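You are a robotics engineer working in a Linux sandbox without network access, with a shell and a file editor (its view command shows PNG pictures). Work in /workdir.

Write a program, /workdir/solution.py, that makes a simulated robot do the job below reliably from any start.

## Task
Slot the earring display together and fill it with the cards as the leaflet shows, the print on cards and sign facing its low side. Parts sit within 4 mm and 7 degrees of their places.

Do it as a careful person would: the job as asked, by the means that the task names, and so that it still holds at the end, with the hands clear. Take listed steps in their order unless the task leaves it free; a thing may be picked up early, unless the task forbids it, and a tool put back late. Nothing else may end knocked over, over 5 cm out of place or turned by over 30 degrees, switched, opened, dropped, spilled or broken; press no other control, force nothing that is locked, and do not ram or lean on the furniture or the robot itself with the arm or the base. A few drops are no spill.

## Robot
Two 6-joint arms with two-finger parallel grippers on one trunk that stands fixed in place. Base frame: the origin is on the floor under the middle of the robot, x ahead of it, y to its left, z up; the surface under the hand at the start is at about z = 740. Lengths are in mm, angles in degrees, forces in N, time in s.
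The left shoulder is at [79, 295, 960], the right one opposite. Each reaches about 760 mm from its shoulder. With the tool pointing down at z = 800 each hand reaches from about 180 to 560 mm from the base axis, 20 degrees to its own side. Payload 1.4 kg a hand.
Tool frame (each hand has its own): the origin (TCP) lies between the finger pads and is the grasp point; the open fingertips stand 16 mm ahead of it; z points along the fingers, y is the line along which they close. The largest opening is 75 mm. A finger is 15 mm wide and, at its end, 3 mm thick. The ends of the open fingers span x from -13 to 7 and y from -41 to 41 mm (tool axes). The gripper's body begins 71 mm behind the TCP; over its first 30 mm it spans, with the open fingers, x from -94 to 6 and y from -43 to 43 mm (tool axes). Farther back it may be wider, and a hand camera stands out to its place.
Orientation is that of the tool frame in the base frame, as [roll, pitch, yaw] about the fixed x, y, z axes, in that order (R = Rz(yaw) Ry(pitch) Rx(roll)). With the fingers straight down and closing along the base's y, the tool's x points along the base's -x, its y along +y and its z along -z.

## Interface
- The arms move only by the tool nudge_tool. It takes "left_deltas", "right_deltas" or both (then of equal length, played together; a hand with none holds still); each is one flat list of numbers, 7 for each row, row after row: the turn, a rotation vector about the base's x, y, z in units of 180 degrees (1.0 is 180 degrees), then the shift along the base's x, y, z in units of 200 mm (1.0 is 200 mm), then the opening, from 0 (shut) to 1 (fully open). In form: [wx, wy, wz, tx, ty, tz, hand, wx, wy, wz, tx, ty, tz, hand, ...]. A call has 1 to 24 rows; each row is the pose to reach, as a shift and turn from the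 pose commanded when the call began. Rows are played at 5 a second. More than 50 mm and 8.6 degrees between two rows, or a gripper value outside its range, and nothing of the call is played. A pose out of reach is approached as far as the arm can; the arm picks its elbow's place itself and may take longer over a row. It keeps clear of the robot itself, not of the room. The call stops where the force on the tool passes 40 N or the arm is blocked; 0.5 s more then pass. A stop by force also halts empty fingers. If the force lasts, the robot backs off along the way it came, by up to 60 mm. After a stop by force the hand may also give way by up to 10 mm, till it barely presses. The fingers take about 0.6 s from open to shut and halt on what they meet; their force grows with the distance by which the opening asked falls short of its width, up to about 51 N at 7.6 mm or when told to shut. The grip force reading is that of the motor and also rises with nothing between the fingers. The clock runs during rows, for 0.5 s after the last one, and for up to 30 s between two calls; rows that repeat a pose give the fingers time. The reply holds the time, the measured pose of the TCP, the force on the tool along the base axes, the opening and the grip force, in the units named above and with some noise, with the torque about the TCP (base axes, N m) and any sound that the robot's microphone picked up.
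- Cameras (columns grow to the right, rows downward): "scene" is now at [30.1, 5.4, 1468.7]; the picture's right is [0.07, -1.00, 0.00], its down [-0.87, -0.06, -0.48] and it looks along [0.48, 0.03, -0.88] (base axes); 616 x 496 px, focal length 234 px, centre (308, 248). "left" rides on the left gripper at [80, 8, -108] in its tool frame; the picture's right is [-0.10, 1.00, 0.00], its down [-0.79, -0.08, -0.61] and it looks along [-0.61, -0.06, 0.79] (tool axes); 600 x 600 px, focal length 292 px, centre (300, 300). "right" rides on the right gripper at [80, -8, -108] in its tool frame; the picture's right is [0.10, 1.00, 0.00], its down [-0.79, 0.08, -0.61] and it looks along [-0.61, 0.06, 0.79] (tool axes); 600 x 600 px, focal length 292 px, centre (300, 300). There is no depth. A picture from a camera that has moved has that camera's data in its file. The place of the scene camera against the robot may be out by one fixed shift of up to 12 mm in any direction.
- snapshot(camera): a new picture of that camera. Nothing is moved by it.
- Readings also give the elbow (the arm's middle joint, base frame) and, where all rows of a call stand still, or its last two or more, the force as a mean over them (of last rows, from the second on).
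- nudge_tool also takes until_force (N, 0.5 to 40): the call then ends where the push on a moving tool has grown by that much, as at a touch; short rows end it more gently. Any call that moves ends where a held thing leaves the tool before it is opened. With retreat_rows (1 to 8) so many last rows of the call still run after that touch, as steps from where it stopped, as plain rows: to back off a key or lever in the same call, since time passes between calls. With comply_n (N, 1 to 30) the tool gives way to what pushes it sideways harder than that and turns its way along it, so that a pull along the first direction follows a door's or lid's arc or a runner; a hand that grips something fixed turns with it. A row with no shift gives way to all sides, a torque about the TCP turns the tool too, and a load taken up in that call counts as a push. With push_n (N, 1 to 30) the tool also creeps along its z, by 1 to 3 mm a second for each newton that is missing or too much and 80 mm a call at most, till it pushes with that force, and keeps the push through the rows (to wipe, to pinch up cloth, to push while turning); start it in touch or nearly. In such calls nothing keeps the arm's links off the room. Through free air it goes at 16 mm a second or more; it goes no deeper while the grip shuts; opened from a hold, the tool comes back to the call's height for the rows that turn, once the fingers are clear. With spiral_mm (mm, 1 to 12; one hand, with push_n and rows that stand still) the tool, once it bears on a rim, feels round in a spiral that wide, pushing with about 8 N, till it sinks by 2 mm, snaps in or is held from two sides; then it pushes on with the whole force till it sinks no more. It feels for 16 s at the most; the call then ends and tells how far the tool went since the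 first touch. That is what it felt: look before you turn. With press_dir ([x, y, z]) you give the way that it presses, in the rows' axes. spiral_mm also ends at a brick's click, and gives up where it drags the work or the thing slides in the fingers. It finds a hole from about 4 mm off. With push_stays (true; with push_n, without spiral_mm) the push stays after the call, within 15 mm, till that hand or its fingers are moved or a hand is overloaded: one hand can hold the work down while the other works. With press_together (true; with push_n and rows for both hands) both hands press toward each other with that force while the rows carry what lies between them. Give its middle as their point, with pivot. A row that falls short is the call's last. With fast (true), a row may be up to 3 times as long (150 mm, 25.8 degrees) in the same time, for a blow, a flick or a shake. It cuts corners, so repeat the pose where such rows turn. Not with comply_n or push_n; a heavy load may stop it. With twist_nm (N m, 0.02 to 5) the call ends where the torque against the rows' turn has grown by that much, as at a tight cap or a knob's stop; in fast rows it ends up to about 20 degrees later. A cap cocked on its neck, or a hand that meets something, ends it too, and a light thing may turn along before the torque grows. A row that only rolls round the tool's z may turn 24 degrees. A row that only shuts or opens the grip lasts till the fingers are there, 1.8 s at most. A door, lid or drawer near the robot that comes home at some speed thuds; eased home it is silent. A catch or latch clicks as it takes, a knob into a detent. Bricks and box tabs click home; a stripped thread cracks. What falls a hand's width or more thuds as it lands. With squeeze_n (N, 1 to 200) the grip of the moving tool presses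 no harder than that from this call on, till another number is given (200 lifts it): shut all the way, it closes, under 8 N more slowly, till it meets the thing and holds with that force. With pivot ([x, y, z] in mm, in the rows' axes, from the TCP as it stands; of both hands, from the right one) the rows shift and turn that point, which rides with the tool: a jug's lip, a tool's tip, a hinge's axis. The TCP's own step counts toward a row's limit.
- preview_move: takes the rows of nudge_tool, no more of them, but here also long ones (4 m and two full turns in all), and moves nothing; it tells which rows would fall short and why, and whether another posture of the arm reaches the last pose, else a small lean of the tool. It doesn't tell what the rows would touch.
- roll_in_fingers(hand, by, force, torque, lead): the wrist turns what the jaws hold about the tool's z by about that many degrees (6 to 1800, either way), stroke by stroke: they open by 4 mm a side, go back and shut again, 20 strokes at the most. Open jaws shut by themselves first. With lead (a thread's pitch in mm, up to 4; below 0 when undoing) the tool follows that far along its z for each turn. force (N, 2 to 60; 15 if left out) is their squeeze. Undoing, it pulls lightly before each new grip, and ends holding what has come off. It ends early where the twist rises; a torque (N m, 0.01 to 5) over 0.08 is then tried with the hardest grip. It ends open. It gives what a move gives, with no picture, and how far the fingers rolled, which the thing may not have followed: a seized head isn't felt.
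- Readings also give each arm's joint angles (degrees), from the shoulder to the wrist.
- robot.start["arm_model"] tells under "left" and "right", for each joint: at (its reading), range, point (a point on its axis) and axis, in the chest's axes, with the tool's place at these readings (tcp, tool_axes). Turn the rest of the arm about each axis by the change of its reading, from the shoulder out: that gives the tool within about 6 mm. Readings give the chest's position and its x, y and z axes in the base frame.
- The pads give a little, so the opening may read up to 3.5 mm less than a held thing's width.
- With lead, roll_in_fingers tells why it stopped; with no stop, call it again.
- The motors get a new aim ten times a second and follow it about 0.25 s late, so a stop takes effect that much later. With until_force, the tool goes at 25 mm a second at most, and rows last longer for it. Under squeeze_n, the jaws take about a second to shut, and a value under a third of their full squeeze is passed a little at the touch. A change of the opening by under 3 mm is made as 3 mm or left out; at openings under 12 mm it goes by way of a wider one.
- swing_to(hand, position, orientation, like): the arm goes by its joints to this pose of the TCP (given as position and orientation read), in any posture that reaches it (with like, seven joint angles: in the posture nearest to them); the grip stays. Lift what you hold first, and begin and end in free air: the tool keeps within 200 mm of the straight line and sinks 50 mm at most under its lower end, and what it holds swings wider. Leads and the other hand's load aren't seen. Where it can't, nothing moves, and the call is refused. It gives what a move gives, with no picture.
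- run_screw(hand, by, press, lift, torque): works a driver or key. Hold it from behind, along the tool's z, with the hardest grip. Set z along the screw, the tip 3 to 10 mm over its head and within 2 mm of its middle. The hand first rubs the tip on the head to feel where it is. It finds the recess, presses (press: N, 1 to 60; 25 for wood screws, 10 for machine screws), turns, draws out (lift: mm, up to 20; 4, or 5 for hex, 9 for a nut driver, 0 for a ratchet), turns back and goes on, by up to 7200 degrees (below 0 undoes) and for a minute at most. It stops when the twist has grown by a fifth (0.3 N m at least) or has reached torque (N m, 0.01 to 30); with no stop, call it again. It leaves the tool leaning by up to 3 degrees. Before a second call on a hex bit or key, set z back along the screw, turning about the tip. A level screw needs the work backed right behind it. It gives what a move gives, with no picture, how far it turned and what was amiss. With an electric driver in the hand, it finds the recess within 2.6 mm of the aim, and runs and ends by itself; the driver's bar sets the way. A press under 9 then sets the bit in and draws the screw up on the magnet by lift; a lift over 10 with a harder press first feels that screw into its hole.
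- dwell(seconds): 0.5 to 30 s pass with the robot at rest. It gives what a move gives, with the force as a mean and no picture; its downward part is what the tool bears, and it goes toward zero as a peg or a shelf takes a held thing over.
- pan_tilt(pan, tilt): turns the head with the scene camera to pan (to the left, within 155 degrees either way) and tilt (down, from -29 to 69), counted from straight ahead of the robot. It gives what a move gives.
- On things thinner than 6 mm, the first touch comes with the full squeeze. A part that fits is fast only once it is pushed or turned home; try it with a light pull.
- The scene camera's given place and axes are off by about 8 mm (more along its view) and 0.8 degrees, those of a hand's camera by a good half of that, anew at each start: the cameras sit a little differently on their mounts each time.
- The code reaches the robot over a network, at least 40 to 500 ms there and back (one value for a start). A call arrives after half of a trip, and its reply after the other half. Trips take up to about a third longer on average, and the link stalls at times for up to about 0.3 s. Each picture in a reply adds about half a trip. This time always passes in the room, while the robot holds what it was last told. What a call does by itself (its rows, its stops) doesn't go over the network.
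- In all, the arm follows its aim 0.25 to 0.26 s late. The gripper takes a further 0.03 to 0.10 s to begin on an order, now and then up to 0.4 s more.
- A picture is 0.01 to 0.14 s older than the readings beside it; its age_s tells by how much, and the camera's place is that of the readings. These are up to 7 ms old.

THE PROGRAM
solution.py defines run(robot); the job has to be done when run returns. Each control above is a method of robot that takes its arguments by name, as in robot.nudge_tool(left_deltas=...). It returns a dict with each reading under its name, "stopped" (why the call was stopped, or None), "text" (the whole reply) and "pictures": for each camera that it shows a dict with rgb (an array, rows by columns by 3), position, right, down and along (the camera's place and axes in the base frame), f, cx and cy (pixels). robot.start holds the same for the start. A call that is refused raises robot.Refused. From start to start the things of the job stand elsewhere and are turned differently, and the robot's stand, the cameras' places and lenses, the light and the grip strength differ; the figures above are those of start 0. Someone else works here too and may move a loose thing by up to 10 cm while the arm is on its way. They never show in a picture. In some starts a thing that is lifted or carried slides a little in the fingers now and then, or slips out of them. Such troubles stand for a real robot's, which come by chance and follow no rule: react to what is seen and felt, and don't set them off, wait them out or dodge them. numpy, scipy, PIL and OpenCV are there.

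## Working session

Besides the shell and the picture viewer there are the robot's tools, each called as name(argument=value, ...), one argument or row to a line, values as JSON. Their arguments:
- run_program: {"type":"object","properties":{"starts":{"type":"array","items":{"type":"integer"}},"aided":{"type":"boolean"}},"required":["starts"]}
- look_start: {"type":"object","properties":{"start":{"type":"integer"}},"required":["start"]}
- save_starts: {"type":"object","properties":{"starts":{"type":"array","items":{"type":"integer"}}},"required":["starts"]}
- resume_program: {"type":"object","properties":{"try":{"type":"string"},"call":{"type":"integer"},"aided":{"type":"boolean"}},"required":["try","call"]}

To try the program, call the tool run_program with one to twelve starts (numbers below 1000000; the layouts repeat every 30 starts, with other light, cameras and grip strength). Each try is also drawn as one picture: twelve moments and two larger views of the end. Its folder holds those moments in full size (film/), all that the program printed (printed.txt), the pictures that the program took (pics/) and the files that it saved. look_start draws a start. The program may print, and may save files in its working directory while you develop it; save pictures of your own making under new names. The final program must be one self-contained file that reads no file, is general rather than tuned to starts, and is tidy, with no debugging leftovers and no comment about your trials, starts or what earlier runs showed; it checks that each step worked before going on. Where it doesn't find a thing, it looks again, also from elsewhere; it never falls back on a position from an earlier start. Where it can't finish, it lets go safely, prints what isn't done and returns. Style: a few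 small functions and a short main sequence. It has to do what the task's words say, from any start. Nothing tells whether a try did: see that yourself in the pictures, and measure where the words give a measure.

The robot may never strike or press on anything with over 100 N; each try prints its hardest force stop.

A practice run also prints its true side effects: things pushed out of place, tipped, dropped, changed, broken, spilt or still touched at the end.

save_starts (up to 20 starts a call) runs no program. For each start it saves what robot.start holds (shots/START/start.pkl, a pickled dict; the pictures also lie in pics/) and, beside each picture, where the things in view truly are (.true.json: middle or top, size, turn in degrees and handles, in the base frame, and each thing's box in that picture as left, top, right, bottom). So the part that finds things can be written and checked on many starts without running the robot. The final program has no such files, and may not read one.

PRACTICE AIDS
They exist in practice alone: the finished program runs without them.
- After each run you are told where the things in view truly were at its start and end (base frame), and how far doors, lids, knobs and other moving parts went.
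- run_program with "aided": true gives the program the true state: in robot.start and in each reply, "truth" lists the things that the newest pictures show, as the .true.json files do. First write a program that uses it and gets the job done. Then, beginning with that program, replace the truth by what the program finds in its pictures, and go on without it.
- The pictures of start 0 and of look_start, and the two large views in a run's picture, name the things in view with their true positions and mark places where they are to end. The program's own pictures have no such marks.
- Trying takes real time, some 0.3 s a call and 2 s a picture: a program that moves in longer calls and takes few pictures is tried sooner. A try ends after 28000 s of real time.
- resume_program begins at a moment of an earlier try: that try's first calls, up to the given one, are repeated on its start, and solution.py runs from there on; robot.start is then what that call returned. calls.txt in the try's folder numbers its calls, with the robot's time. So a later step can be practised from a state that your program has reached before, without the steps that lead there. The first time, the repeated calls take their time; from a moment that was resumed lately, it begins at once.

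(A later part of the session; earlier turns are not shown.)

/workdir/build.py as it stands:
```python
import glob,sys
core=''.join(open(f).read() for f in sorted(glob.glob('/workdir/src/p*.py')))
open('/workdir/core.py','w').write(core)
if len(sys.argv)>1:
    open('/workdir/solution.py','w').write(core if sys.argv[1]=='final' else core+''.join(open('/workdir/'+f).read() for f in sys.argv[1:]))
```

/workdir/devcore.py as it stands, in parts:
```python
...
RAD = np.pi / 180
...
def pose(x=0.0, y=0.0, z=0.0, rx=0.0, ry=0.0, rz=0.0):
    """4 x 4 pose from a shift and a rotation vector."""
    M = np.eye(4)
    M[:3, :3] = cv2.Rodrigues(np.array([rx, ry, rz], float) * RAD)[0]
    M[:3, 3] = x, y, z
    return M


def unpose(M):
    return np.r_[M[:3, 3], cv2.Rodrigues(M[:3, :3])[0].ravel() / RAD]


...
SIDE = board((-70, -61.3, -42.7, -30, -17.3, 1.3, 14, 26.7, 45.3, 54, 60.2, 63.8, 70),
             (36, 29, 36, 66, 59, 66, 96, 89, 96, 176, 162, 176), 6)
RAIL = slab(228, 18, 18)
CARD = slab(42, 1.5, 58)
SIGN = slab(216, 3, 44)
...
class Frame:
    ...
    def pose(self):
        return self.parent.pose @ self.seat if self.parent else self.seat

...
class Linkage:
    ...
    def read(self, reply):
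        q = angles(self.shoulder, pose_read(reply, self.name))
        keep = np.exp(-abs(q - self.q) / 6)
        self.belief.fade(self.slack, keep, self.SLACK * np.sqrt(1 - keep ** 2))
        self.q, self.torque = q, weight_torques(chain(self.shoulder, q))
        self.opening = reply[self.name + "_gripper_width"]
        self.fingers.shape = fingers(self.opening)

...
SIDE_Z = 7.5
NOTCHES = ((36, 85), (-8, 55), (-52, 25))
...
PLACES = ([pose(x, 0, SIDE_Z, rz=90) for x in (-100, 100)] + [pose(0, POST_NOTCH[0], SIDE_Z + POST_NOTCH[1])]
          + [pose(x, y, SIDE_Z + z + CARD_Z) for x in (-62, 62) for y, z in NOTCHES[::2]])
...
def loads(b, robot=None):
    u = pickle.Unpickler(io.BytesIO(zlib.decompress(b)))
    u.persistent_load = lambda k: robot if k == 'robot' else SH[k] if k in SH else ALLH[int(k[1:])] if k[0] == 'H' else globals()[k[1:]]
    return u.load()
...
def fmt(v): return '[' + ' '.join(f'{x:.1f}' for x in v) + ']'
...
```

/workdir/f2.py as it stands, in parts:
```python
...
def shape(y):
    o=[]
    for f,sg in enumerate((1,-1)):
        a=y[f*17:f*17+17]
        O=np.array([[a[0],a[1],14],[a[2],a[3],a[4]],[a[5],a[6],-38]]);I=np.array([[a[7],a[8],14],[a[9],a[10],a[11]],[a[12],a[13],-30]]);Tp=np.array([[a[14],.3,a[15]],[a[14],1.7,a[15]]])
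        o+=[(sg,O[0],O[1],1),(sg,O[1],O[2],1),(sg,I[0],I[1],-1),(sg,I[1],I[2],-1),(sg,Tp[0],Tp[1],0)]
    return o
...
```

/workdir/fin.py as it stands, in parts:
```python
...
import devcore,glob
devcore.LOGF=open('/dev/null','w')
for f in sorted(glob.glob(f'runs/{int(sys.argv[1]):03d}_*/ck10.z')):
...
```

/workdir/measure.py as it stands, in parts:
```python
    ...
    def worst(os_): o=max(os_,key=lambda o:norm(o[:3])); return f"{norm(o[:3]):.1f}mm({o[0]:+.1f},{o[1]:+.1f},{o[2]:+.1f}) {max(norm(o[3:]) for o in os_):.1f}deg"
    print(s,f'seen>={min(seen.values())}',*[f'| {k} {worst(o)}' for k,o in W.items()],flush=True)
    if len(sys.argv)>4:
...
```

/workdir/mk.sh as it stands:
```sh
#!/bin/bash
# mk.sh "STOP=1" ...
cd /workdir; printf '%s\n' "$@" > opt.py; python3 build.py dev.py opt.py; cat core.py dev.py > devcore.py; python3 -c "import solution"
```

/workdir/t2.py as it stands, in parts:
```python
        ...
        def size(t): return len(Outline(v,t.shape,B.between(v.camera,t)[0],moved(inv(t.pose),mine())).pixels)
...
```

```bash
cd /workdir && ./mk.sh STOP=99 >/dev/null; ls runs/04*/ck*.z | grep -v ckr | sed 's/.*\///' | sort | uniq -c | tr '\n' ' '; cat > fin2.py <<'E'
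from devcore import *
import devcore,glob
devcore.LOGF=open('/dev/null','w')
for f in sorted(f for r in sys.argv[1:] for f in glob.glob(f'runs/{r}_*/ck10.z')):
    try: d,k,n=loads(open(f,'rb').read())
    except Exception as e: print(f,e); continue
    W={}
    for p,s in d.seats.items():
        M=inv(d.base.pose)@p.pose
        if p.shape is SIDE: I=s.place
        elif p.shape is SIGN: I=PLACES[2]
        else:
            r=p if p.shape is RAIL else s.parent;y,z=NOTCHES[d.rails.index(r)];I=pose(0,y,SIDE_Z+z)
            if p.shape is CARD: I=I@s.place
        c=pose(z=p.shape.size[2]/2);o=unpose(inv(I@c)@M@c);W.setdefault(p.name.split()[-1],[]).append(o)
    def worst(os_): o=max(os_,key=lambda o:norm(o[:3])); return f"{norm(o[:3]):.1f}({o[0]:+.1f},{o[1]:+.1f},{o[2]:+.1f}) {max(norm(o[3:]) for o in os_):.1f}d"
    print(f[5:17],*[f'{k} {worst(o)}' for k,o in W.items() if k!='rail'],'railx',fmt([o[0] for o in W['rail']]),'leans',fmt([(inv(d.base.pose)@s.pose)[0,2]/RAD for s in d.sides]))
E
python3 fin2.py 041 042 048 2>&1 | cut -c1-200; python3 build.py final
```

```text
     37 ck01.z      35 ck02.z      35 ck03.z      33 ck04.z      32 ck05.z      32 ck06.z      32 ck07.z      31 ck09.z      31 ck10.z       5 ckfail.z 041_start100 side 1.8(-0.3,-1.7,-0.1) 1.3d card 2.6(+0.8,-2.4,-0.4) 4.7d sign 0.9(+0.5,+0.2,+0.7) 0.3d railx [1.1 0.5 -0.1] leans [1.2 -0.5]
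041_start102 side 2.2(-0.7,+2.1,+0.1) 1.7d card 2.8(-1.6,-2.2,-0.7) 4.9d sign 1.7(-0.1,+1.6,+0.7) 0.8d railx [-0.1 -0.3 -0.6] leans [0.2 -1.6]
041_start103 side 2.3(-0.6,+2.2,-0.3) 1.7d card 2.3(-0.9,-2.0,-0.7) 4.8d sign 2.2(-2.1,-0.5,+0.5) 1.7d railx [-0.5 -0.4 -0.3] leans [0.2 -1.6]
041_start106 side 0.9(-0.5,+0.7,+0.2) 0.6d card 2.3(-0.7,-2.1,-0.8) 4.7d sign 0.9(+0.6,+0.1,+0.6) 0.2d railx [0.2 0.1 -0.5] leans [0.4 -0.5]
041_start109 side 2.5(-0.8,+2.4,-0.1) 1.7d card 3.0(-1.8,-2.5,-0.3) 5.2d sign 1.5(-1.2,+0.4,+0.8) 0.3d railx [-1.3 -1.1 -1.1] leans [-1.0 -1.7]
041_start111 side 1.2(-0.7,+1.0,+0.0) 0.8d card 2.2(-0.3,-2.2,-0.3) 4.6d sign 1.1(-0.8,+0.3,+0.8) 0.4d railx [-0.1 -0.2 0.1] leans [-0.1 -0.7]
041_start113 side 1.6(-0.8,+1.4,-0.1) 1.0d card 2.3(-0.6,-2.2,+0.0) 4.6d sign 0.8(+0.1,+0.5,+0.6) 0.3d railx [0.3 0.2 -0.1] leans [0.4 -0.9]
041_start118 side 2.2(+0.1,+2.2,-0.0) 1.7d card 2.9(-0.4,+2.9,-0.1) 5.8d sign 0.8(+0.1,+0.8,+0.4) 0.4d railx [0.0 -0.1 -0.4] leans [0.1 -1.6]
041_start93/ side 1.8(-0.3,+1.8,-0.2) 1.1d card 2.3(-0.2,+2.3,+0.3) 4.8d sign 2.1(-2.0,+0.2,+0.7) 0.2d railx [-0.4 -0.4 -0.1] leans [-0.4 -1.1]
041_start95/ side 1.4(-0.2,-1.4,-0.3) 0.9d card 2.3(-1.1,-2.0,+0.2) 4.7d sign 0.7(-0.1,-0.0,+0.7) 0.5d railx [0.5 0.4 0.8] leans [0.9 -0.7]
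042_start120 side 2.5(-0.6,+2.5,-0.0) 1.7d card 2.7(-1.2,-2.3,-0.9) 4.8d sign 2.1(-2.0,+0.7,+0.3) 0.2d railx [-1.0 -0.7 -0.4] leans [-0.0 -1.6]
042_start121 side 2.6(-1.3,-2.2,-0.0) 1.5d card 2.9(-1.4,-2.5,+0.0) 5.0d sign 0.9(-0.3,+0.4,+0.7) 0.7d railx [0.8 0.3 -0.8] leans [1.3 1.3]
042_start122 side 1.2(-0.6,-1.0,-0.2) 0.8d card 2.6(-0.5,-2.6,+0.0) 6.0d sign 1.6(+1.2,+0.8,+0.6) 0.6d railx [0.6 0.1 -0.2] leans [0.6 -0.3]
042_start123 side 2.6(-0.7,+2.5,+0.1) 1.7d card 2.4(-0.5,-2.0,-1.1) 5.0d sign 1.4(-1.2,-0.1,+0.6) 1.2d railx [-0.7 -0.3 -0.6] leans [0.2 -1.7]
042_start124 side 1.6(-0.7,+1.4,+0.1) 1.0d card 2.3(+0.0,-2.1,-0.8) 4.7d sign 1.0(-0.7,+0.4,+0.7) 0.6d railx [0.4 0.1 0.0] leans [0.9 -1.0]
042_start125 side 2.8(-0.2,+2.7,-0.2) 2.0d card 3.0(-1.6,-2.6,-0.2) 4.8d sign 3.5(-3.4,+0.0,+0.8) 0.5d railx [-1.5 -0.8 -0.1] leans [-1.3 -1.9]
042_start126 side 1.7(-0.4,-1.6,-0.5) 1.0d card 2.4(+1.3,-2.0,-0.6) 4.6d sign 0.9(+0.4,+0.5,+0.6) 0.4d railx [0.9 0.5 -0.2] leans [0.9 -0.6]
042_start127 side 1.3(-1.1,-0.5,+0.3) 0.6d card 3.1(-1.8,-2.5,+0.1) 4.5d sign 1.4(-0.4,+1.1,+0.7) 0.8d railx [0.3 0.2 -0.7] leans [0.4 0.1]
042_start128 side 1.0(-0.8,+0.6,+0.2) 0.7d card 2.7(-1.6,-2.2,-0.4) 5.0d sign 1.2(+1.0,-0.0,+0.7) 0.2d railx [-0.3 -0.3 -0.7] leans [-0.3 -0.5]
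042_start129 side 0.9(-0.4,-0.9,-0.1) 0.6d card 2.8(-1.0,+2.6,-0.3) 5.5d sign 0.8(+0.5,+0.3,+0.5) 0.3d railx [0.9 0.5 -0.3] leans [0.5 -0.4]
042_start130 side 1.7(-0.3,-1.6,-0.3) 1.1d card 2.6(+0.8,+2.4,-0.5) 4.8d sign 0.8(-0.5,+0.2,+0.6) 0.1d railx [1.0 0.2 -0.1] leans [1.0 -0.8]
042_start131 side 2.6(-0.1,+2.6,-0.3) 1.8d card 2.9(-1.9,+2.2,-0.6) 4.8d sign 2.1(-2.1,-0.1,+0.3) 0.3d railx [-1.2 -0.8 -0.5] leans [-0.1 -1.8]
048_start139 side 2.3(-1.2,+1.9,+0.3) 1.3d card 2.1(+0.2,-2.1,+0.3) 5.0d sign 0.9(-0.1,+0.4,+0.8) 1.2d railx [0.8 0.4 -0.2] leans [0.9 -1.2]
048_start144 side 2.4(-0.2,+2.4,+0.0) 1.7d card 2.5(-1.6,-1.9,-0.6) 4.7d sign 1.6(-1.3,+0.6,+0.7) 0.9d railx [-1.0 -0.7 -0.7] leans [-1.3 -1.7]
048_start145 side 1.2(-0.1,+1.2,+0.3) 0.8d card 2.6(-1.5,-1.4,-1.6) 4.6d sign 0.7(+0.4,+0.4,+0.4) 0.5d railx [0.2 -0.2 -0.5] leans [-0.8 -0.4]
048_start146 side 2.1(+0.2,-2.1,+0.3) 1.4d card 2.4(+0.8,-2.2,-0.6) 5.2d sign 1.8(+1.3,+0.5,+1.0) 2.1d railx [1.4 0.5 -0.1] leans [1.4 -0.3]
048_start147 side 2.8(-0.1,-2.8,-0.3) 2.0d card 2.5(+0.5,-2.1,-1.2) 5.0d sign 0.9(+0.7,+0.2,+0.5) 0.1d railx [1.9 1.0 0.4] leans [2.0 -0.3]
048_start149 side 2.0(+0.1,-2.0,-0.0) 1.0d card 2.5(+0.4,-2.3,-0.9) 4.8d sign 0.6(+0.3,+0.2,+0.4) 0.4d railx [0.9 0.8 -0.0] leans [1.0 -0.1]
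048_start527 side 1.2(-1.1,-0.5,+0.2) 0.7d card 3.0(-1.6,-2.5,-0.5) 5.2d sign 1.3(-0.5,+0.9,+0.8) 0.9d railx [-0.7 -0.9 -0.0] leans [-0.2 0.2]
048_start552 side 1.1(-0.6,+0.9,+0.2) 0.9d card 2.2(-0.7,-2.1,-0.2) 4.6d sign 1.9(-1.7,+0.4,+0.5) 0.6d railx [-0.5 -0.5 -0.1] leans [-0.7 -0.7]
048_start558 side 1.4(-0.6,+1.3,+0.0) 1.0d card 2.3(-0.9,-2.1,-0.5) 5.2d sign 0.7(+0.5,+0.4,+0.4) 0.1d railx [-0.5 -0.2 -0.5] leans [-0.8 -0.9]
```

```bash
cd /workdir && python3 -c "
from PIL import Image
im=Image.open('start0/pics/000_scene.png'); print(im.size)
im.crop((150,100,500,340)).resize((1400,960),Image.LANCZOS).save('v/s0.png')"; ls start0 start0/pics
```

```text
(616, 496)
start0:
pics

start0/pics:
000_left.json
000_left.png
000_right.json
000_right.png
000_scene.json
000_scene.png
```

View /workdir/v/s0.png

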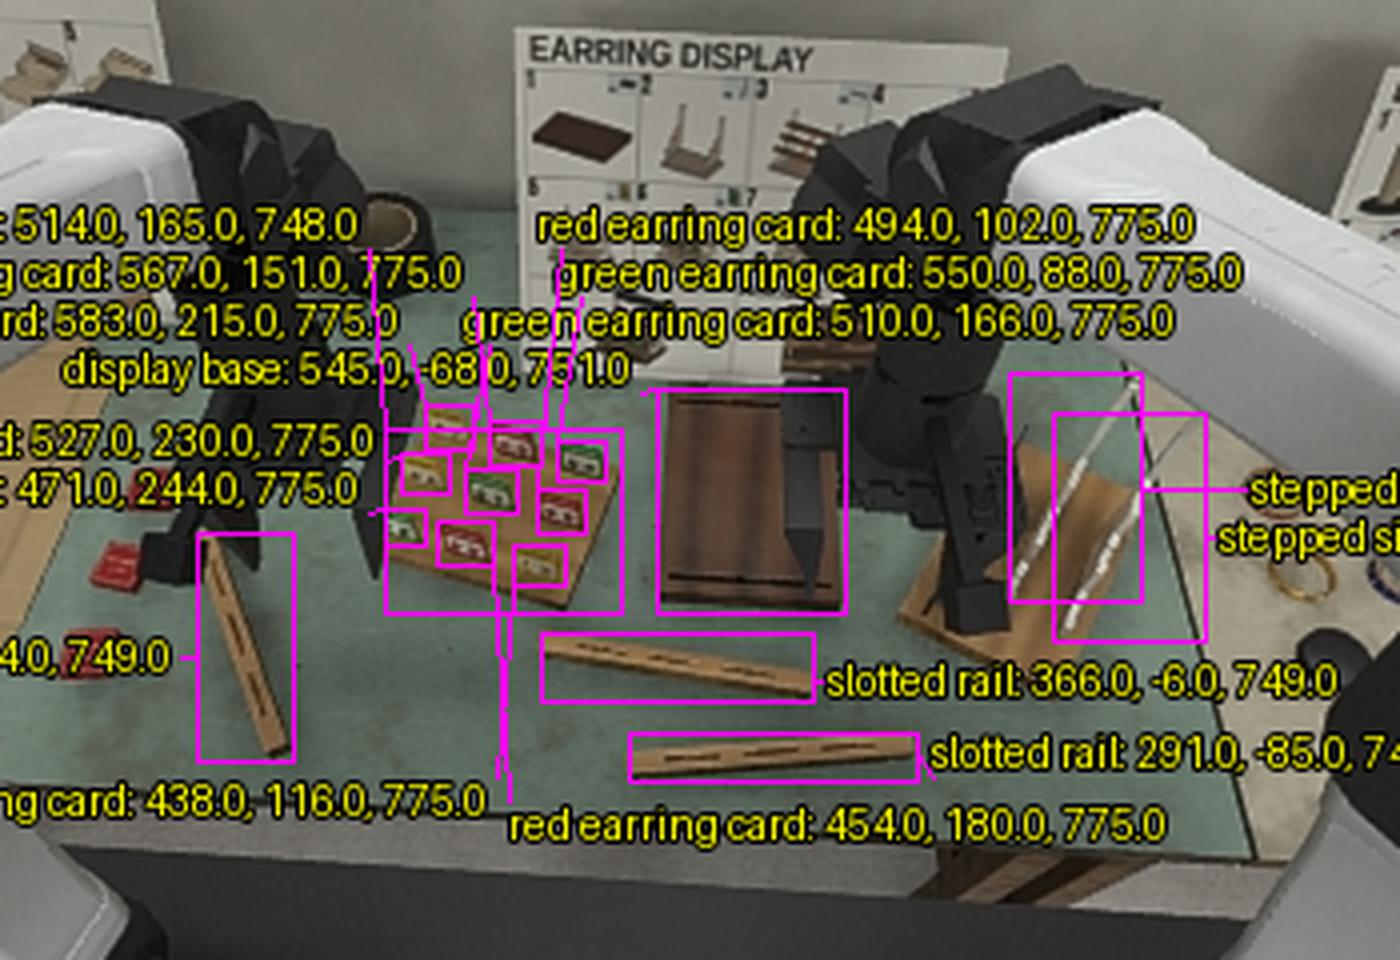

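```bash
cd /workdir && ./mk.sh STOP=99 >/dev/null; cat > fin3.py <<'E'
from devcore import *
import devcore,glob
devcore.LOGF=open('/dev/null','w')
for f in sorted(f for r in sys.argv[1:] for f in glob.glob(f'runs/{r}_*/ck10.z')):
    out=[]
    for ck in ('ck03','ck04','ck07','ck09','ck10'):
        d,k,n=loads(open(f.replace('ck10',ck),'rb').read())
        out.append(fmt([(inv(d.base.pose)@s.pose)[0,2]/RAD for s in d.sides]))
    def rel(p,I):
        c=pose(z=p.shape.size[2]/2)
        return [unpose(inv(s.pose@inv(pl)@I@c)@p.pose@c)[:3] for s,pl in zip(d.sides,PLACES)]
    e=rel(d.sign,PLACES[2]); r=[[norm(x) for x in rel(p,pose(0,y,SIDE_Z+z))] for p,(y,z) in zip(d.rails,NOTCHES)]
    print(f[5:17],*out,'sign x',fmt([(inv(d.base.pose)@d.sign.pose)[0,3]]),'vs sides',fmt([norm(x) for x in e]),'rails',fmt(np.max(r,0)))
E
python3 fin3.py 041 042 048 2>&1 | cut -c1-200; python3 build.py final; grep -n "STEP" runs/042_start125/log.txt
```

```text
041_start100 [-0.3 -0.4] [1.2 -0.1] [1.3 -0.1] [1.1 -0.7] [1.2 -0.5] sign x [0.5] vs sides [4.4 2.2] rails [2.3 1.6]
041_start102 [0.5 -0.0] [0.7 -0.9] [0.6 -0.9] [0.2 -1.3] [0.2 -1.6] sign x [-0.1] vs sides [3.0 6.1] rails [1.2 3.0]
041_start103 [0.1 -0.1] [0.5 -1.5] [0.7 -1.1] [0.4 -2.1] [0.2 -1.6] sign x [-2.2] vs sides [3.1 4.2] rails [1.4 3.2]
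041_start106 [0.1 -0.2] [0.6 -0.1] [0.7 0.4] [0.7 0.1] [0.4 -0.5] sign x [0.6] vs sides [1.6 2.4] rails [0.9 0.9]
041_start109 [0.1 -0.2] [0.2 -1.6] [-0.6 -1.6] [-1.1 -1.2] [-1.0 -1.7] sign x [-1.2] vs sides [2.7 5.5] rails [1.9 3.8]
041_start111 [-0.3 -0.3] [1.2 0.2] [0.7 0.1] [0.0 -1.1] [-0.1 -0.7] sign x [-0.8] vs sides [1.2 2.7] rails [0.7 2.1]
041_start113 [-0.0 -0.0] [0.5 -0.5] [-0.5 -0.5] [0.3 -1.7] [0.4 -0.9] sign x [0.1] vs sides [2.0 4.3] rails [1.2 2.4]
041_start118 [-0.2 -0.6] [0.9 0.0] [1.1 -0.9] [0.5 -1.3] [0.1 -1.6] sign x [0.1] vs sides [0.8 5.6] rails [0.4 3.4]
041_start93/ [-0.2 0.1] [0.4 -1.0] [-0.6 -1.0] [-1.0 -1.0] [-0.4 -1.1] sign x [-2.0] vs sides [1.9 3.4] rails [1.5 2.8]
041_start95/ [-0.1 -0.1] [1.8 0.1] [1.2 0.1] [1.0 -0.7] [0.9 -0.7] sign x [-0.1] vs sides [3.7 2.5] rails [1.9 1.8]
042_start120 [-0.3 0.1] [-0.3 -0.7] [-1.2 -1.2] [-0.2 -2.1] [-0.0 -1.6] sign x [-1.9] vs sides [2.1 4.9] rails [0.9 2.8]
042_start121 [0.2 -0.1] [1.3 -0.3] [1.7 -0.4] [1.3 -0.7] [1.3 1.3] sign x [-0.3] vs sides [5.6 6.0] rails [2.7 3.7]
042_start122 [-0.1 0.1] [0.8 0.2] [1.2 -0.6] [0.7 -0.8] [0.6 -0.3] sign x [1.1] vs sides [2.7 2.9] rails [1.8 1.3]
042_start123 [0.3 0.0] [1.1 -1.0] [0.9 -0.9] [-0.0 -1.1] [0.2 -1.7] sign x [-1.2] vs sides [2.1 5.3] rails [1.2 3.0]
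042_start124 [0.1 0.3] [1.2 -0.2] [1.1 -0.2] [1.0 -1.0] [0.9 -1.0] sign x [-0.6] vs sides [4.1 3.7] rails [1.5 2.4]
042_start125 [0.2 -0.0] [0.1 -1.2] [1.2 -1.6] [-0.9 -2.5] [-1.3 -1.9] sign x [-3.4] vs sides [1.6 4.8] rails [2.9 3.9]
042_start126 [-0.2 -1.6] [1.3 -0.2] [0.0 -0.3] [1.0 -0.7] [0.9 -0.6] sign x [0.4] vs sides [3.9 2.8] rails [2.3 1.9]
042_start127 [-0.3 -0.1] [0.4 -0.7] [-0.1 -0.5] [0.6 -1.5] [0.4 0.1] sign x [-0.4] vs sides [3.2 3.3] rails [1.7 2.0]
042_start128 [-0.3 0.0] [1.0 -0.3] [0.3 -0.4] [0.1 0.2] [-0.3 -0.5] sign x [1.0] vs sides [2.8 2.8] rails [1.6 1.1]
042_start129 [0.6 0.0] [1.5 0.0] [1.8 -0.1] [0.5 -0.9] [0.5 -0.4] sign x [0.4] vs sides [2.2 2.1] rails [1.4 1.4]
042_start130 [-0.1 -0.2] [0.7 -0.0] [0.3 0.1] [1.1 -0.5] [1.0 -0.8] sign x [-0.5] vs sides [4.4 2.9] rails [2.4 2.2]
042_start131 [0.2 0.2] [0.6 -1.5] [0.7 -1.4] [-0.0 -2.2] [-0.1 -1.8] sign x [-2.1] vs sides [1.3 5.1] rails [1.4 3.5]
048_start139 [0.3 0.1] [1.2 0.3] [1.2 -0.5] [1.0 -1.5] [0.9 -1.2] sign x [-0.1] vs sides [3.9 4.8] rails [1.5 3.2]
048_start144 [0.1 -0.1] [-0.1 -1.0] [0.1 -1.3] [-1.2 -0.8] [-1.3 -1.7] sign x [-1.3] vs sides [2.8 5.3] rails [2.4 3.1]
048_start145 [0.1 0.1] [0.9 -0.6] [1.1 -0.2] [0.9 -0.3] [-0.8 -0.4] sign x [0.4] vs sides [3.2 2.5] rails [2.4 1.4]
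048_start146 [0.5 -0.1] [1.1 0.2] [2.3 0.1] [1.4 -1.0] [1.4 -0.3] sign x [1.3] vs sides [4.7 2.5] rails [2.7 1.5]
048_start147 [-0.0 0.0] [1.1 -0.0] [2.1 0.0] [2.0 -0.1] [2.0 -0.3] sign x [0.7] vs sides [6.8 2.3] rails [3.7 2.4]
048_start149 [0.0 -0.1] [1.1 0.4] [-0.1 0.2] [1.3 -0.2] [1.0 -0.1] sign x [0.3] vs sides [4.1 0.9] rails [2.0 0.8]
048_start527 [1.4 -0.4] [0.4 -1.4] [0.5 -0.3] [0.3 -2.3] [-0.2 0.2] sign x [-0.6] vs sides [1.9 3.3] rails [1.3 2.1]
048_start552 [0.1 -0.2] [-0.2 -1.1] [-0.0 -0.5] [-0.9 -1.4] [-0.7 -0.7] sign x [-1.8] vs sides [2.4 2.1] rails [2.6 1.5]
048_start558 [-0.2 -0.3] [0.6 -0.1] [0.2 -0.1] [-0.3 -1.3] [-0.8 -0.9] sign x [0.5] vs sides [3.8 3.9] rails [2.4 2.2]
1:STEP 0 survey call 0 t 0 real 0 cpu 0
28:STEP 1 set_base call 38 t 95.5 real 75 cpu 6
61:STEP 2 set_sides call 86 t 202.1 real 330 cpu 37
112:STEP 3 set_rails call 185 t 365.3 real 547 cpu 48
292:STEP 4 set_cards call 534 t 922.9 real 1466 cpu 77
398:STEP 5 set_cards call 748 t 1272.1 real 1914 cpu 93
480:STEP 6 set_cards call 911 t 1538.5 real 2276 cpu 107
557:STEP 8 set_sign call 1064 t 1789.4 real 2615 cpu 123
585:STEP 9 check call 1116 t 1878.5 real 2750 cpu 126
```

```bash
cd /workdir && for s in 042_start125 042_start120 042_start131; do sed -n '/STEP 8/,/STEP 9/p' runs/$s/log.txt | grep -v " go \| look " | cut -c1-190; done; grep -n "bear\b\|'bear'\|square\|centre" dev.py | cut -c1-250
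```

```text
STEP 8 set_sign call 1064 t 1789.4 real 2615 cpu 123
 1064 t1789 plan sign right [0.0 0.0 42.0] tilt-24 flip1 lean0
 1072 t1803 hover right n1 [-0.3 -0.2 1.0 0.0 0.2 0.1]
 1074 t1806 close_on sign True w2.0 off[-0.7 0.0 0.6 -0.0 -0.0 -0.0]
 1092 t1850 hover right n1 [-0.3 0.4 2.3 -0.2 0.1 -0.1]
 1098 t1858 hover right n2 [-0.3 0.3 -1.2 -0.0 -0.2 0.1]
   DOWN sign [-0.8 0.1 6.6] [-0.8 1.1 6.8] r0.1
   pressed [-0.0 0.0 -5.0] -> [-0.5 -0.4 -0.0] [-0.5 1.8 -0.5] r0.1 
 1109 t1870 centre [-0.5 -0.4 -0.0] [-0.5 1.8 -0.5] r0.1
  STATE LEAN-1.7 side h0.7 x0.4 r-0.9; side h1.0 x-0.2 r-2.5; rail h-0.6 x1.2 r0.6; rail h-0.7 x0.7 r0.0; rail h-0.2 x0.2 r-0.3; sign h0.2 x-1.2 r0.6;
STEP 9 check call 1116 t 1878.5 real 2750 cpu 126
STEP 8 set_sign call 1079 t 1634.9 real 2414 cpu 150
 1079 t1635 plan sign right [0.0 0.0 42.0] tilt-12 flip1 lean0
 1088 t1650 hover right n1 [-0.3 0.4 1.0 0.1 0.1 -0.0]
 1090 t1652 close_on sign True w2.2 off[0.6 -0.0 0.3 -0.0 -0.2 -0.0]
 1108 t1691 hover right n1 [-0.4 0.0 -0.6 0.1 -0.3 0.1]
 1113 t1696 hover right n1 [-0.6 -0.3 0.6 -0.1 -0.1 0.1]
   DOWN sign [-2.5 -0.2 8.7] [-2.5 0.8 7.2] r0.2
   pressed [0.0 0.0 -5.0] -> [-0.3 -0.2 -0.1] [-0.3 0.7 0.7] r0.2 
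 1124 t1706 centre [-0.3 -0.2 -0.1] [-0.3 0.7 0.7] r0.2
  STATE LEAN-1.1 side h0.3 x0.7 r-0.2; side h0.2 x0.3 r-2.1; rail h-0.5 x0.1 r0.5; rail h-0.1 x-0.6 r0.3; rail h0.2 x-0.8 r0.0; sign h0.8 x-0.7 r-0.3;
STEP 9 check call 1131 t 1713.2 real 2535 cpu 153
STEP 8 set_sign call 926 t 1527.9 real 2150 cpu 153
 926 t1528 plan sign right [0.0 0.0 42.0] tilt-24 flip1 lean0
 938 t1557 hover right n1 [-0.5 0.3 -0.1 0.1 0.1 -0.1]
 940 t1560 close_on sign True w2.1 off[0.1 -0.0 -0.9 -0.0 -0.1 -0.0]
 956 t1593 hover right n1 [-1.6 0.2 0.4 0.1 0.1 -0.1]
 962 t1600 hover right n2 [0.6 -0.5 -0.6 -0.1 -0.1 0.1]
   DOWN sign [-1.3 0.1 5.2] [-1.3 0.3 4.9] r0.1
   pressed [0.0 0.0 -5.0] -> [-0.0 -0.1 -0.1] [-0.0 0.0 0.5] r0.2 
 973 t1612 centre [-0.0 -0.1 -0.1] [-0.0 0.0 0.5] r0.2
  STATE LEAN-1.1 side h0.6 x0.3 r-0.0; side h0.2 x0.2 r-2.2; rail h-0.1 x0.1 r0.0; rail h1.1 x0.3 r0.9; rail h0.2 x-0.1 r-0.2; sign h0.4 x-0.0 r-0.0;
STEP 9 check call 980 t 1620.9 real 2279 cpu 157
91:_bear = Handling.bear
92:def bear(s, arm, part, pushes, **k):
93:    who = sys._getframe(1).f_code.co_name; _bear(s, arm, part, pushes, **k); seat = s.seats[part] if who in ('square', 'tamp') else s.curseat
95:    log('  ', 'squared' if who == 'square' else 'pressed' if k else 'eased', ' '.join(fmt(f @ R) for p, f in pushes), '->', endstr(seat, part), f'lean{s.lean():.1f}' if part.shape is RAIL else '')
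96:Handling.bear = bear
98:trace(Handling, 'centre', lambda s, r, arm, seat: endstr(seat, s.sign))
```

```bash
cd /workdir && cat dev.py | cut -c1-260
```

```text
# ================= DEV ONLY
import pickle, zlib, io, time, traceback, os, sys
np.set_printoptions(precision=2, suppress=True, linewidth=200)
SH = dict(BASE=BASE, SIDE=SIDE, RAIL=RAIL, CARD=CARD, SIGN=SIGN, CARD_HOLDER=CARD_HOLDER, SIDE_HOLDER=SIDE_HOLDER)
LOGF = None; FUSE = []; SLIP = {}; RS = np.random.default_rng()
ALLH = list(HANDLES.values()) + sum(HOLDS.values(), [])
def log(*a):
    global LOGF
    if LOGF is None: LOGF = open('log.txt', 'w')
    print(*a, file=LOGF, flush=True)
class Rob:
    def __init__(s, r): s.r = r; s.start = r.start; s.Refused = r.Refused; s.n = 0; s.t = 0; s.last = None; s.pic = None
    def slip(s, kw):
        arm, far = FUSE; key = arm.name + '_deltas'
        if not arm.held: FUSE.clear()
        if key not in kw or not FUSE: return s.r.nudge_tool(**kw)
        R = np.reshape(kw[key], (-1, 7)); c = np.cumsum(norm(np.diff(np.r_[[np.zeros(3)], R[:, 3:6]], axis=0), axis=1)) * 200
        if c[-1] < far or len(R) < 3: FUSE[1] -= c[-1]; return s.r.nudge_tool(**kw)
        k = min(int(np.argmax(c >= far)), 20); R = R[np.minimum(np.r_[:k + 2, k + 1], len(R) - 1)]; R[k:, 6] = max(arm.opening + 5, 12) / 75; FUSE.clear()
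        s.r.nudge_tool(**{key: R.ravel().tolist()}); r = dict(s.r.nudge_tool(**{key: ([0.] * 6 + [R[-1, 6]]) * 4})); s.n += 1
        r['stopped'] = f'INJECTED ({arm.name} hand): left the tool'; r['text'] = fmt(r[arm.name + '_position']); return r
    def __getattr__(s, k):
        def f(**kw):
            r = s.slip(kw) if k == 'nudge_tool' and FUSE else getattr(s.r, k)(**kw); s.n += 1; s.t = r.get('t', s.t); s.last = r
            if k == 'snapshot': s.pic = r['pictures'][kw['camera']]
            if r.get('stopped'): log('   STOPPED', s.n, r['stopped'], r['text'][:300])
            elif k == 'nudge_tool':
                odd = [l for l in r['text'].split('\n') if l.strip() and not l.startswith(('left_', 'right_', 't:', 'chest', 'head pan', 'left joints', 'right joints'))]
                key = ''.join(c for c in str(odd) if not c.isdigit())
                if key != getattr(Rob, 'key', '[]'): log('   TEXT', s.n, odd)
                Rob.key = key
            return r
        return f
def dumps(o):
    b = io.BytesIO(); p = pickle.Pickler(b)
    def pid(x):
        if isinstance(x, Rob) or type(x).__name__ == 'Fake': return 'robot'
        if isinstance(x, type) and x.__name__ in globals() and x is globals()[x.__name__] and x.__module__ == Bench.__module__: return 'G' + x.__name__
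        if isinstance(x, Handle): return next((f'H{k}' for k, v in enumerate(ALLH) if v is x), None)
        if isinstance(x, Shape): return next((k for k, v in SH.items() if v is x), None)
    p.persistent_id = pid; p.dump(o); return zlib.compress(b.getvalue(), 1)
def loads(b, robot=None):
    u = pickle.Unpickler(io.BytesIO(zlib.decompress(b)))
    u.persistent_load = lambda k: robot if k == 'robot' else SH[k] if k in SH else ALLH[int(k[1:])] if k[0] == 'H' else globals()[k[1:]]
    return u.load()
Arm.force = property(lambda s: np.array((getattr(s.robot, 'last', None) or {}).get(s.name + '_force', [0, 0, 0])))
def fmt(v): return '[' + ' '.join(f'{x:.1f}' for x in v) + ']'
def trace(cls, name, say):
    f = getattr(cls, name)
    def g(s, *a, **k):
        t0 = time.process_time(); r = f(s, *a, **k)
        m = say(s, r, *a, **k)
        if m: log(f' {s.robot.n} t{s.robot.t:.0f} {name} {m}' + (f' cpu{time.process_time()-t0:.0f}' if time.process_time() - t0 > 3 else ''))
        return r
    setattr(cls, name, g)
_view = Bench.view
def view(s, arm=None):
    v = _view(s, arm); v.n, v.pic = s.robot.n, s.robot.pic; return v
Bench.view = view
_look = Bench.look
SAVE = True
def look(s, view):
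    if SAVE:
        fr, h = s.free, s.heights; s.free = s.heights = None
        who = next((a.name for a in s.arms if a.camera is view.camera), 'scene')
        open(f'look{view.n:04d}.z', 'wb').write(dumps((s, who, {k: (cv2.imencode('.jpg', v, [1, 97])[1] if k == 'rgb' else v) for k, v in view.pic.items()})))
        s.free, s.heights = fr, h
    return _look(s, view)
Bench.look = look
def short(t): return {'holder of the sides': 'stand', 'card holder': 'holder'}.get(t.name, t.name.split()[0][:4]) + ('*' if isinstance(t.parent, Arm) else '')
trace(Bench, 'look', lambda s, r, v: next((a.name for a in s.arms if a.camera is v.camera), 'scene') + ' ' + ' '.join(f'{short(t)}{q*100:.0f}' for t, q in r.items() if q is not None and (t.shape is not CARD or t.parent is not s.holder)))
trace(Survey, 'locate', lambda s, r, v, t: f'{t.name} {r} {fmt(unpose(t.pose)[[0,1,5]])}')
def tilt(g): return f'{fmt(g[:3,3])} tilt{np.degrees(np.arctan2(g[0,2],-g[2,2])):.0f} flip{int(g[1,1]<0)}'
trace(Handling, 'plan', lambda s, r, p, *g, **k: sys._getframe(2).f_code.co_name in ('take', 'reseat', 'draw_holder', 'take_up') and f'{p.name} ' + (f'{r.arm.name} {tilt(r.grip)} lean{np.degrees(np.arcsin(r.grip[2,1])):.0f}' if r else 'None'))
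trace(Handling, 'hold', lambda s, r, p, near: f'{p.name} o{p.handle.opening} ' + (f'{r.arm.name} {tilt(r.grip)} lean{np.degrees(np.arcsin(r.grip[2,1])):.0f} m{r.merit:.1f}' if r else 'None'))
trace(Handling, 'fingertip', lambda s, r, p, st: f'{p.name} {r[0].name} {fmt(moved(r[1][0], np.array([0,0,16.])))} -> {fmt(moved(r[1][-1], np.array([0,0,16.])))} z{r[1][0][2,2]:.2f}')
trace(Handling, 'close_on', lambda s, r, p, pl: f'{p.name} {r} w{pl.arm.opening:.1f}' + (f' off{fmt(unpose(pl.grip@p.seat))}' if r else ''))
_off = Seat.offset
def soff(s, part):
    r = _off(s, part); a = part.parent; who = sys._getframe(1).f_code.co_name
    if who == 'never': log(f'   {who} {part.name} off{fmt(r)}' + (f' F{fmt(a.force)}' if isinstance(a, Arm) else ''))
    return r
Seat.offset = soff
def endstr(seat, part): o = seat.ends(part)[1]; return f'{fmt(o[0])} {fmt(o[1])} r{_off(seat, part)[3]:.1f}'
_ph = Handling.press_home
def ph(s, arm, part, seat, point):
    s.curseat = seat; log('   DOWN', part.name, endstr(seat, part)); _ph(s, arm, part, seat, point); s.curseat = None
Handling.press_home = ph
_bear = Handling.bear
def bear(s, arm, part, pushes, **k):
    who = sys._getframe(1).f_code.co_name; _bear(s, arm, part, pushes, **k); seat = s.seats[part] if who in ('square', 'tamp') else s.curseat
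    R = seat.pose[:3, :3]
    log('  ', 'squared' if who == 'square' else 'pressed' if k else 'eased', ' '.join(fmt(f @ R) for p, f in pushes), '->', endstr(seat, part), f'lean{s.lean():.1f}' if part.shape is RAIL else '')
Handling.bear = bear
trace(Display, 'raking', lambda s, r, rail: f'ease{s.ease(rail, level(rail.pose)):.1f} ' + f'{fmt(unpose(rail.pose)[[0,1,5]])} ' + (f'{r.arm.name} {tilt(r.grip)} lean{np.degrees(np.arcsin(r.grip[2,1])):.0f} n{len(r.goal)} merit{r.merit:.1f} cost{r.cost:.1f}' i
trace(Handling, 'centre', lambda s, r, arm, seat: endstr(seat, s.sign))
trace(Display, 'rake', lambda s, r, rail, p: f'-> {fmt(unpose(rail.pose)[[0,1,5]])} wanted {fmt(unpose(p.goal[-1])[[0,1,5]])}')
_al = Arm.alight
def al(s, tool, up):
    _al(s, tool, up)
    s.errs = getattr(s, 'errs', 0) + 1
Arm.alight = al
def hov(s, r, goal, grip, *tol, **k):
    n, s.errs = s.errs, 0
    return f'{s.name} n{n} {fmt(unpose(inv(goal)@s.pose@inv(grip)))}'
trace(Arm, 'hover', hov)
trace(Arm, 'pull', lambda s, r, tool, **k: sys._getframe(2).f_code.co_name in ('haul', 'draw_holder') and f'{s.name} {fmt(unpose(inv(tool)@s.pose))} F{fmt(s.force)}')
trace(Bench, 'go', lambda s, r, arm, way: way and f'{arm.name} n{len(way)} q{way[-1].round().astype(int).tolist()}' + (f' err{fmt(arm.true_q-way[-1])} bias{fmt(arm.bias)}' if abs(arm.true_q-way[-1]).max() > 1.2 or abs(arm.bias).max() > 1 else ''))
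trace(Display, 'choose_path', lambda s, r: f'{fmt(unpose(r[-1])[[0,1,5]])} n{len(r)} rails{len(s.in_the_way(r)[0])}')
trace(Display, 'hauling', lambda s, r, p: f'{r.arm.name} {fmt(r.grip[:3,3])} {len(r.goal)}/{len(p)}')
def state(d): return (f'LEAN{d.lean():.1f} ' if len(d.seats) > 1 else '') + ' '.join(f'{short(p)} h{s.height(p):.1f} x{s.offset(p)[0]:.1f} r{s.offset(p)[3]:.1f};' for p, s in d.seats.items() if p.shape is not CARD or p is list(d.seats)[-1] or not s.holds(p))
_mend = Handling.mend
def mend(s):
    if sys._getframe(1).f_code.co_name in ('fit_in', 'check'): log('  STATE', state(s))
    _mend(s)
Handling.mend = mend
_rs = Handling.reseat
def reseat(s, p):
    log('  RESEAT', p.name, fmt(s.seats[p].offset(p))); _rs(s, p); log('  STATE', state(s))
Handling.reseat = reseat
_rec = Rescue.recover
def recover(s):
    log('  RECOVER', s.robot.n, getattr(s, 'why', None)); open(f'ckr{s.robot.n}.z', 'wb').write(dumps((s, 0, s.robot.n))); _rec(s)
Rescue.recover = recover
def lie(p): return f'mid{fmt(middle(p))} x{fmt(p.pose[:3,0]*10)} y{fmt(p.pose[:3,1]*10)} z{fmt(p.pose[:3,2]*10)}'
trace(Rescue, 'find_fallen', lambda s, r, p: f'{p.name} {lie(p)} oriented{s.oriented}')
trace(Rescue, 'orient', lambda s, r, v, p: f'{lie(p)} oriented{s.oriented}')
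trace(Rescue, 'transfer', lambda s, r, g, p: f'{g.name} good{r[0] is HANDLES[p.shape]} {tilt(r[1])} q{r[2].round().tolist()}')
trace(Rescue, 'hand_over', lambda s, r, p: f'{p.name} now {p.parent.name}')
trace(Handling, 'pinch', lambda s, r, arm, p, *a: (p.handle is not HANDLES[p.shape] or not r or all(a.held for a in s.arms)) and f'{p.name} {arm.name} {r} w{arm.opening:.1f}/{p.handle.width} F{fmt(arm.force)}')

_ti = Trouble.__init__
def ti(s, m): _ti(s, m); log('  TROUBLE', m[:150])
Trouble.__init__ = ti
_lift = Handling.lift
def lift(s, arm, part):
    if sys._getframe(2).f_code.co_name == 'take' and RS.random() < SLIP.get(part.shape, 0): FUSE[:] = arm, RS.uniform(15, 80) if RS.random() < .35 else RS.uniform(80, 380); log('  FUSE', part.name, int(FUSE[1]))
    _lift(s, arm, part)
Handling.lift = lift
_ins = Handling.insert
def ins(s, *a): FUSE.clear(); _ins(s, *a)
Handling.insert = ins
STIR = 0; TAMP = 0
_tu = Rescue.take_up
def tu(s, part):
    if RS.random() < STIR and not getattr(part, 'stirred', 0): part.stirred = 1; s.misses = [(None, None)] * 3; log('  FORCED STIR')
    _tu(s, part)
Rescue.take_up = tu
HIGH = []; _hh = Seat.height
def hh(s, p): return HIGH.pop() if HIGH and sys._getframe(1).f_code.co_name == 'tamp' else _hh(s, p)
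Seat.height = hh
_sr = Display.set_rails
def sr(s):
    _sr(s)
    if not getattr(s, 'tamped', 0):
        s.tamped = 1
        if RS.random() < TAMP:
            rail = s.rails[RS.integers(3)]; seat = s.seats[rail]; HIGH[:] = 3.0, 3.0
            log('  FORCED TAMP', state(s))
            try: s.tamp(rail, seat, moved(rail.pose, np.array([RS.choice([-100, 100]), 0, 0.])))
            finally: HIGH.clear()
            log('  STATE', state(s))
Display.set_rails = sr
RESUME = None; STOP = 99; EXTRA = None
T0 = time.time(); DONE = [0]
class Halt(Exception): pass
def stepper(name, number):
    f = getattr(Display, name)
    def g(s, *a):
        k = number + (CARD_COLOURS.index(a[0]) if a else 0)
        if k >= STOP: raise Halt
        if k >= DONE[0]: log('STEP', k, name, 'call', s.robot.n, 't', s.robot.t, 'real', int(time.time() - T0), 'cpu', int(time.process_time()))
        f(s, *a)
        if k >= DONE[0]: DONE[0] = k + 1; open(f'ck{k + 1:02d}.z', 'wb').write(dumps((s, k + 1, s.robot.n)))
    setattr(Display, name, g)
for _k, _n in ((0, 'survey'), (1, 'set_base'), (2, 'set_sides'), (3, 'set_rails'), (4, 'set_cards'), (8, 'set_sign'), (9, 'check')): stepper(_n, _k)
def run(robot):
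    rob = Rob(robot); d = Display(rob)
    try:
        for step in (d.survey, d.set_base, d.build): d.persist(step)
        print('done t', int(rob.t), 'real', int(time.time() - T0), d.undone())
    except Halt:
        if EXTRA: EXTRA(d)
    except Exception as e:
        log(traceback.format_exc()); print('FAILED in', DONE[0], repr(e)[:200])
        open('ckfail.z', 'wb').write(dumps((d, DONE[0], rob.n)))
        if isinstance(e, (Trouble, robot.Refused)): log('GIVE UP'); d.give_up()
```

```bash
cd /workdir && python3 -c "
from PIL import Image
import glob,os
fs=sorted((f for f in glob.glob('runs/049_start157/pics/*.png') if 'scene' not in f),key=lambda f:int(os.path.basename(f).split('_')[0]))
print([os.path.basename(f) for f in fs[-20:]])
W=Image.new('RGB',(1800,1200))
for k,f in enumerate([fs[i] for i in (-14,-13,-8,-6,-3,-1)]): W.paste(Image.open(f),(k%3*600,k//3*600))
W.save('v/a.png')"; grep -n "^SIDE = " -B1 -A8 src/p1_geometry.py; grep -n "class Shape" -A45 src/p1_geometry.py
```

```text
['1092_right.png', '1095_left.png', '1097_right.png', '1103_left.png', '1105_right.png', '1109_left.png', '1111_right.png', '1116_left.png', '1118_right.png', '1121_right.png', '1123_left.png', '1125_right.png', '1128_right.png', '1130_left.png', '1133_right.png', '1135_left.png', '1143_left.png', '1146_right.png', '1149_left.png', '1151_right.png']
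198-BASE = slab(232, 160, 22, 2)
199:SIDE = board((-70, -61.3, -42.7, -30, -17.3, 1.3, 14, 26.7, 45.3, 54, 60.2, 63.8, 70),
200-             (36, 29, 36, 66, 59, 66, 96, 89, 96, 176, 162, 176), 6)
201-RAIL = slab(228, 18, 18)
202-CARD = slab(42, 1.5, 58)
203-SIGN = slab(216, 3, 44)
204-CARD_HOLDER = slab(194, 156, 16)
205-SIDE_HOLDER = slab(232, 144, 18.3)
206-
207-# What tells a part from its turned self (a card's text, the sign's red line, a rail's slots):
142:class Shape:
143-    """Solids, and points on their edges with the edge's direction and its two faces' normals and widths."""
144-
145-    def __init__(self, solids, edges):
146-        self.solids = np.array(solids)
147-        rows = []
148-        for number, (a, b, first, second, widths) in enumerate(edges):
149-            a, b = np.array(a, float), np.array(b, float)
150-            count = int(np.clip(norm(b - a) / 3, 1, 50))
151-            rows += [np.r_[a + (b - a) * (k + 0.5) / count, unit(b - a), first, second, widths, number]
152-                     for k in range(count)]
153-        rows = np.array(rows)
154-        self.points, self.along = rows[:, :3], rows[:, 3:6]
155-        self.normals, self.widths, self.edge = rows[:, 6:12].reshape(-1, 2, 3), rows[:, 12:14], rows[:, 14].astype(int)
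156-
157-
158-def board(xs, tops, thickness, bottom=0.0):
159-    """A board standing in the x-z plane, whose top steps from each x to the next."""
160-    ys = (-thickness / 2, thickness / 2)
161-    steps = list(zip(xs, xs[1:], tops))
162-    outline = np.array([(xs[0], 0, bottom)] + [(x, 0, top) for a, b, top in steps for x in (a, b)] + [(xs[-1], 0, bottom)], float)
163-    runs = np.roll(outline, -1, 0) - outline
164-    outward = unit(np.cross(runs, (0, 1, 0)))
165-    edges = []
166-    for k, (a, run) in enumerate(zip(outline, runs)):
167-        for y in ys:
168-            edges.append((a + (0, y, 0), a + run + (0, y, 0), (0, np.sign(y), 0), outward[k], (15, thickness)))
169-        if run @ outward[k - 1] < 0:
170-            edges.append((a + (0, ys[0], 0), a + (0, ys[1], 0), outward[k - 1], outward[k], (norm(runs[k - 1]), norm(run))))
171-    shape = Shape([block((a, b), ys, (bottom, top)) for a, b, top in steps], edges)
172-    shape.size = np.array([xs[-1] - xs[0], thickness, max(tops)])
173-    return shape
174-
175-
176-def slab(length, thickness, height, bottom=0.0):
177-    return board((-length / 2, length / 2), (height,), thickness, bottom)
178-
179-
180-def jaws(opening):
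181-    """The fingers' solids in the tool frame."""
182-    tip, knee, root = ((-6.5, 5.5), (0, 2.8), 16), ((-30, 5.5), (0, 7.5), -11), ((-94, 6), (0, 27), -55)
183-    finger = np.array([taper(knee, tip), taper(root, knee)]) + (0, opening / 2, 0)
184-    return np.concatenate([finger, finger * (1, -1, 1)])
185-
186-
187-def fingers(opening):
```

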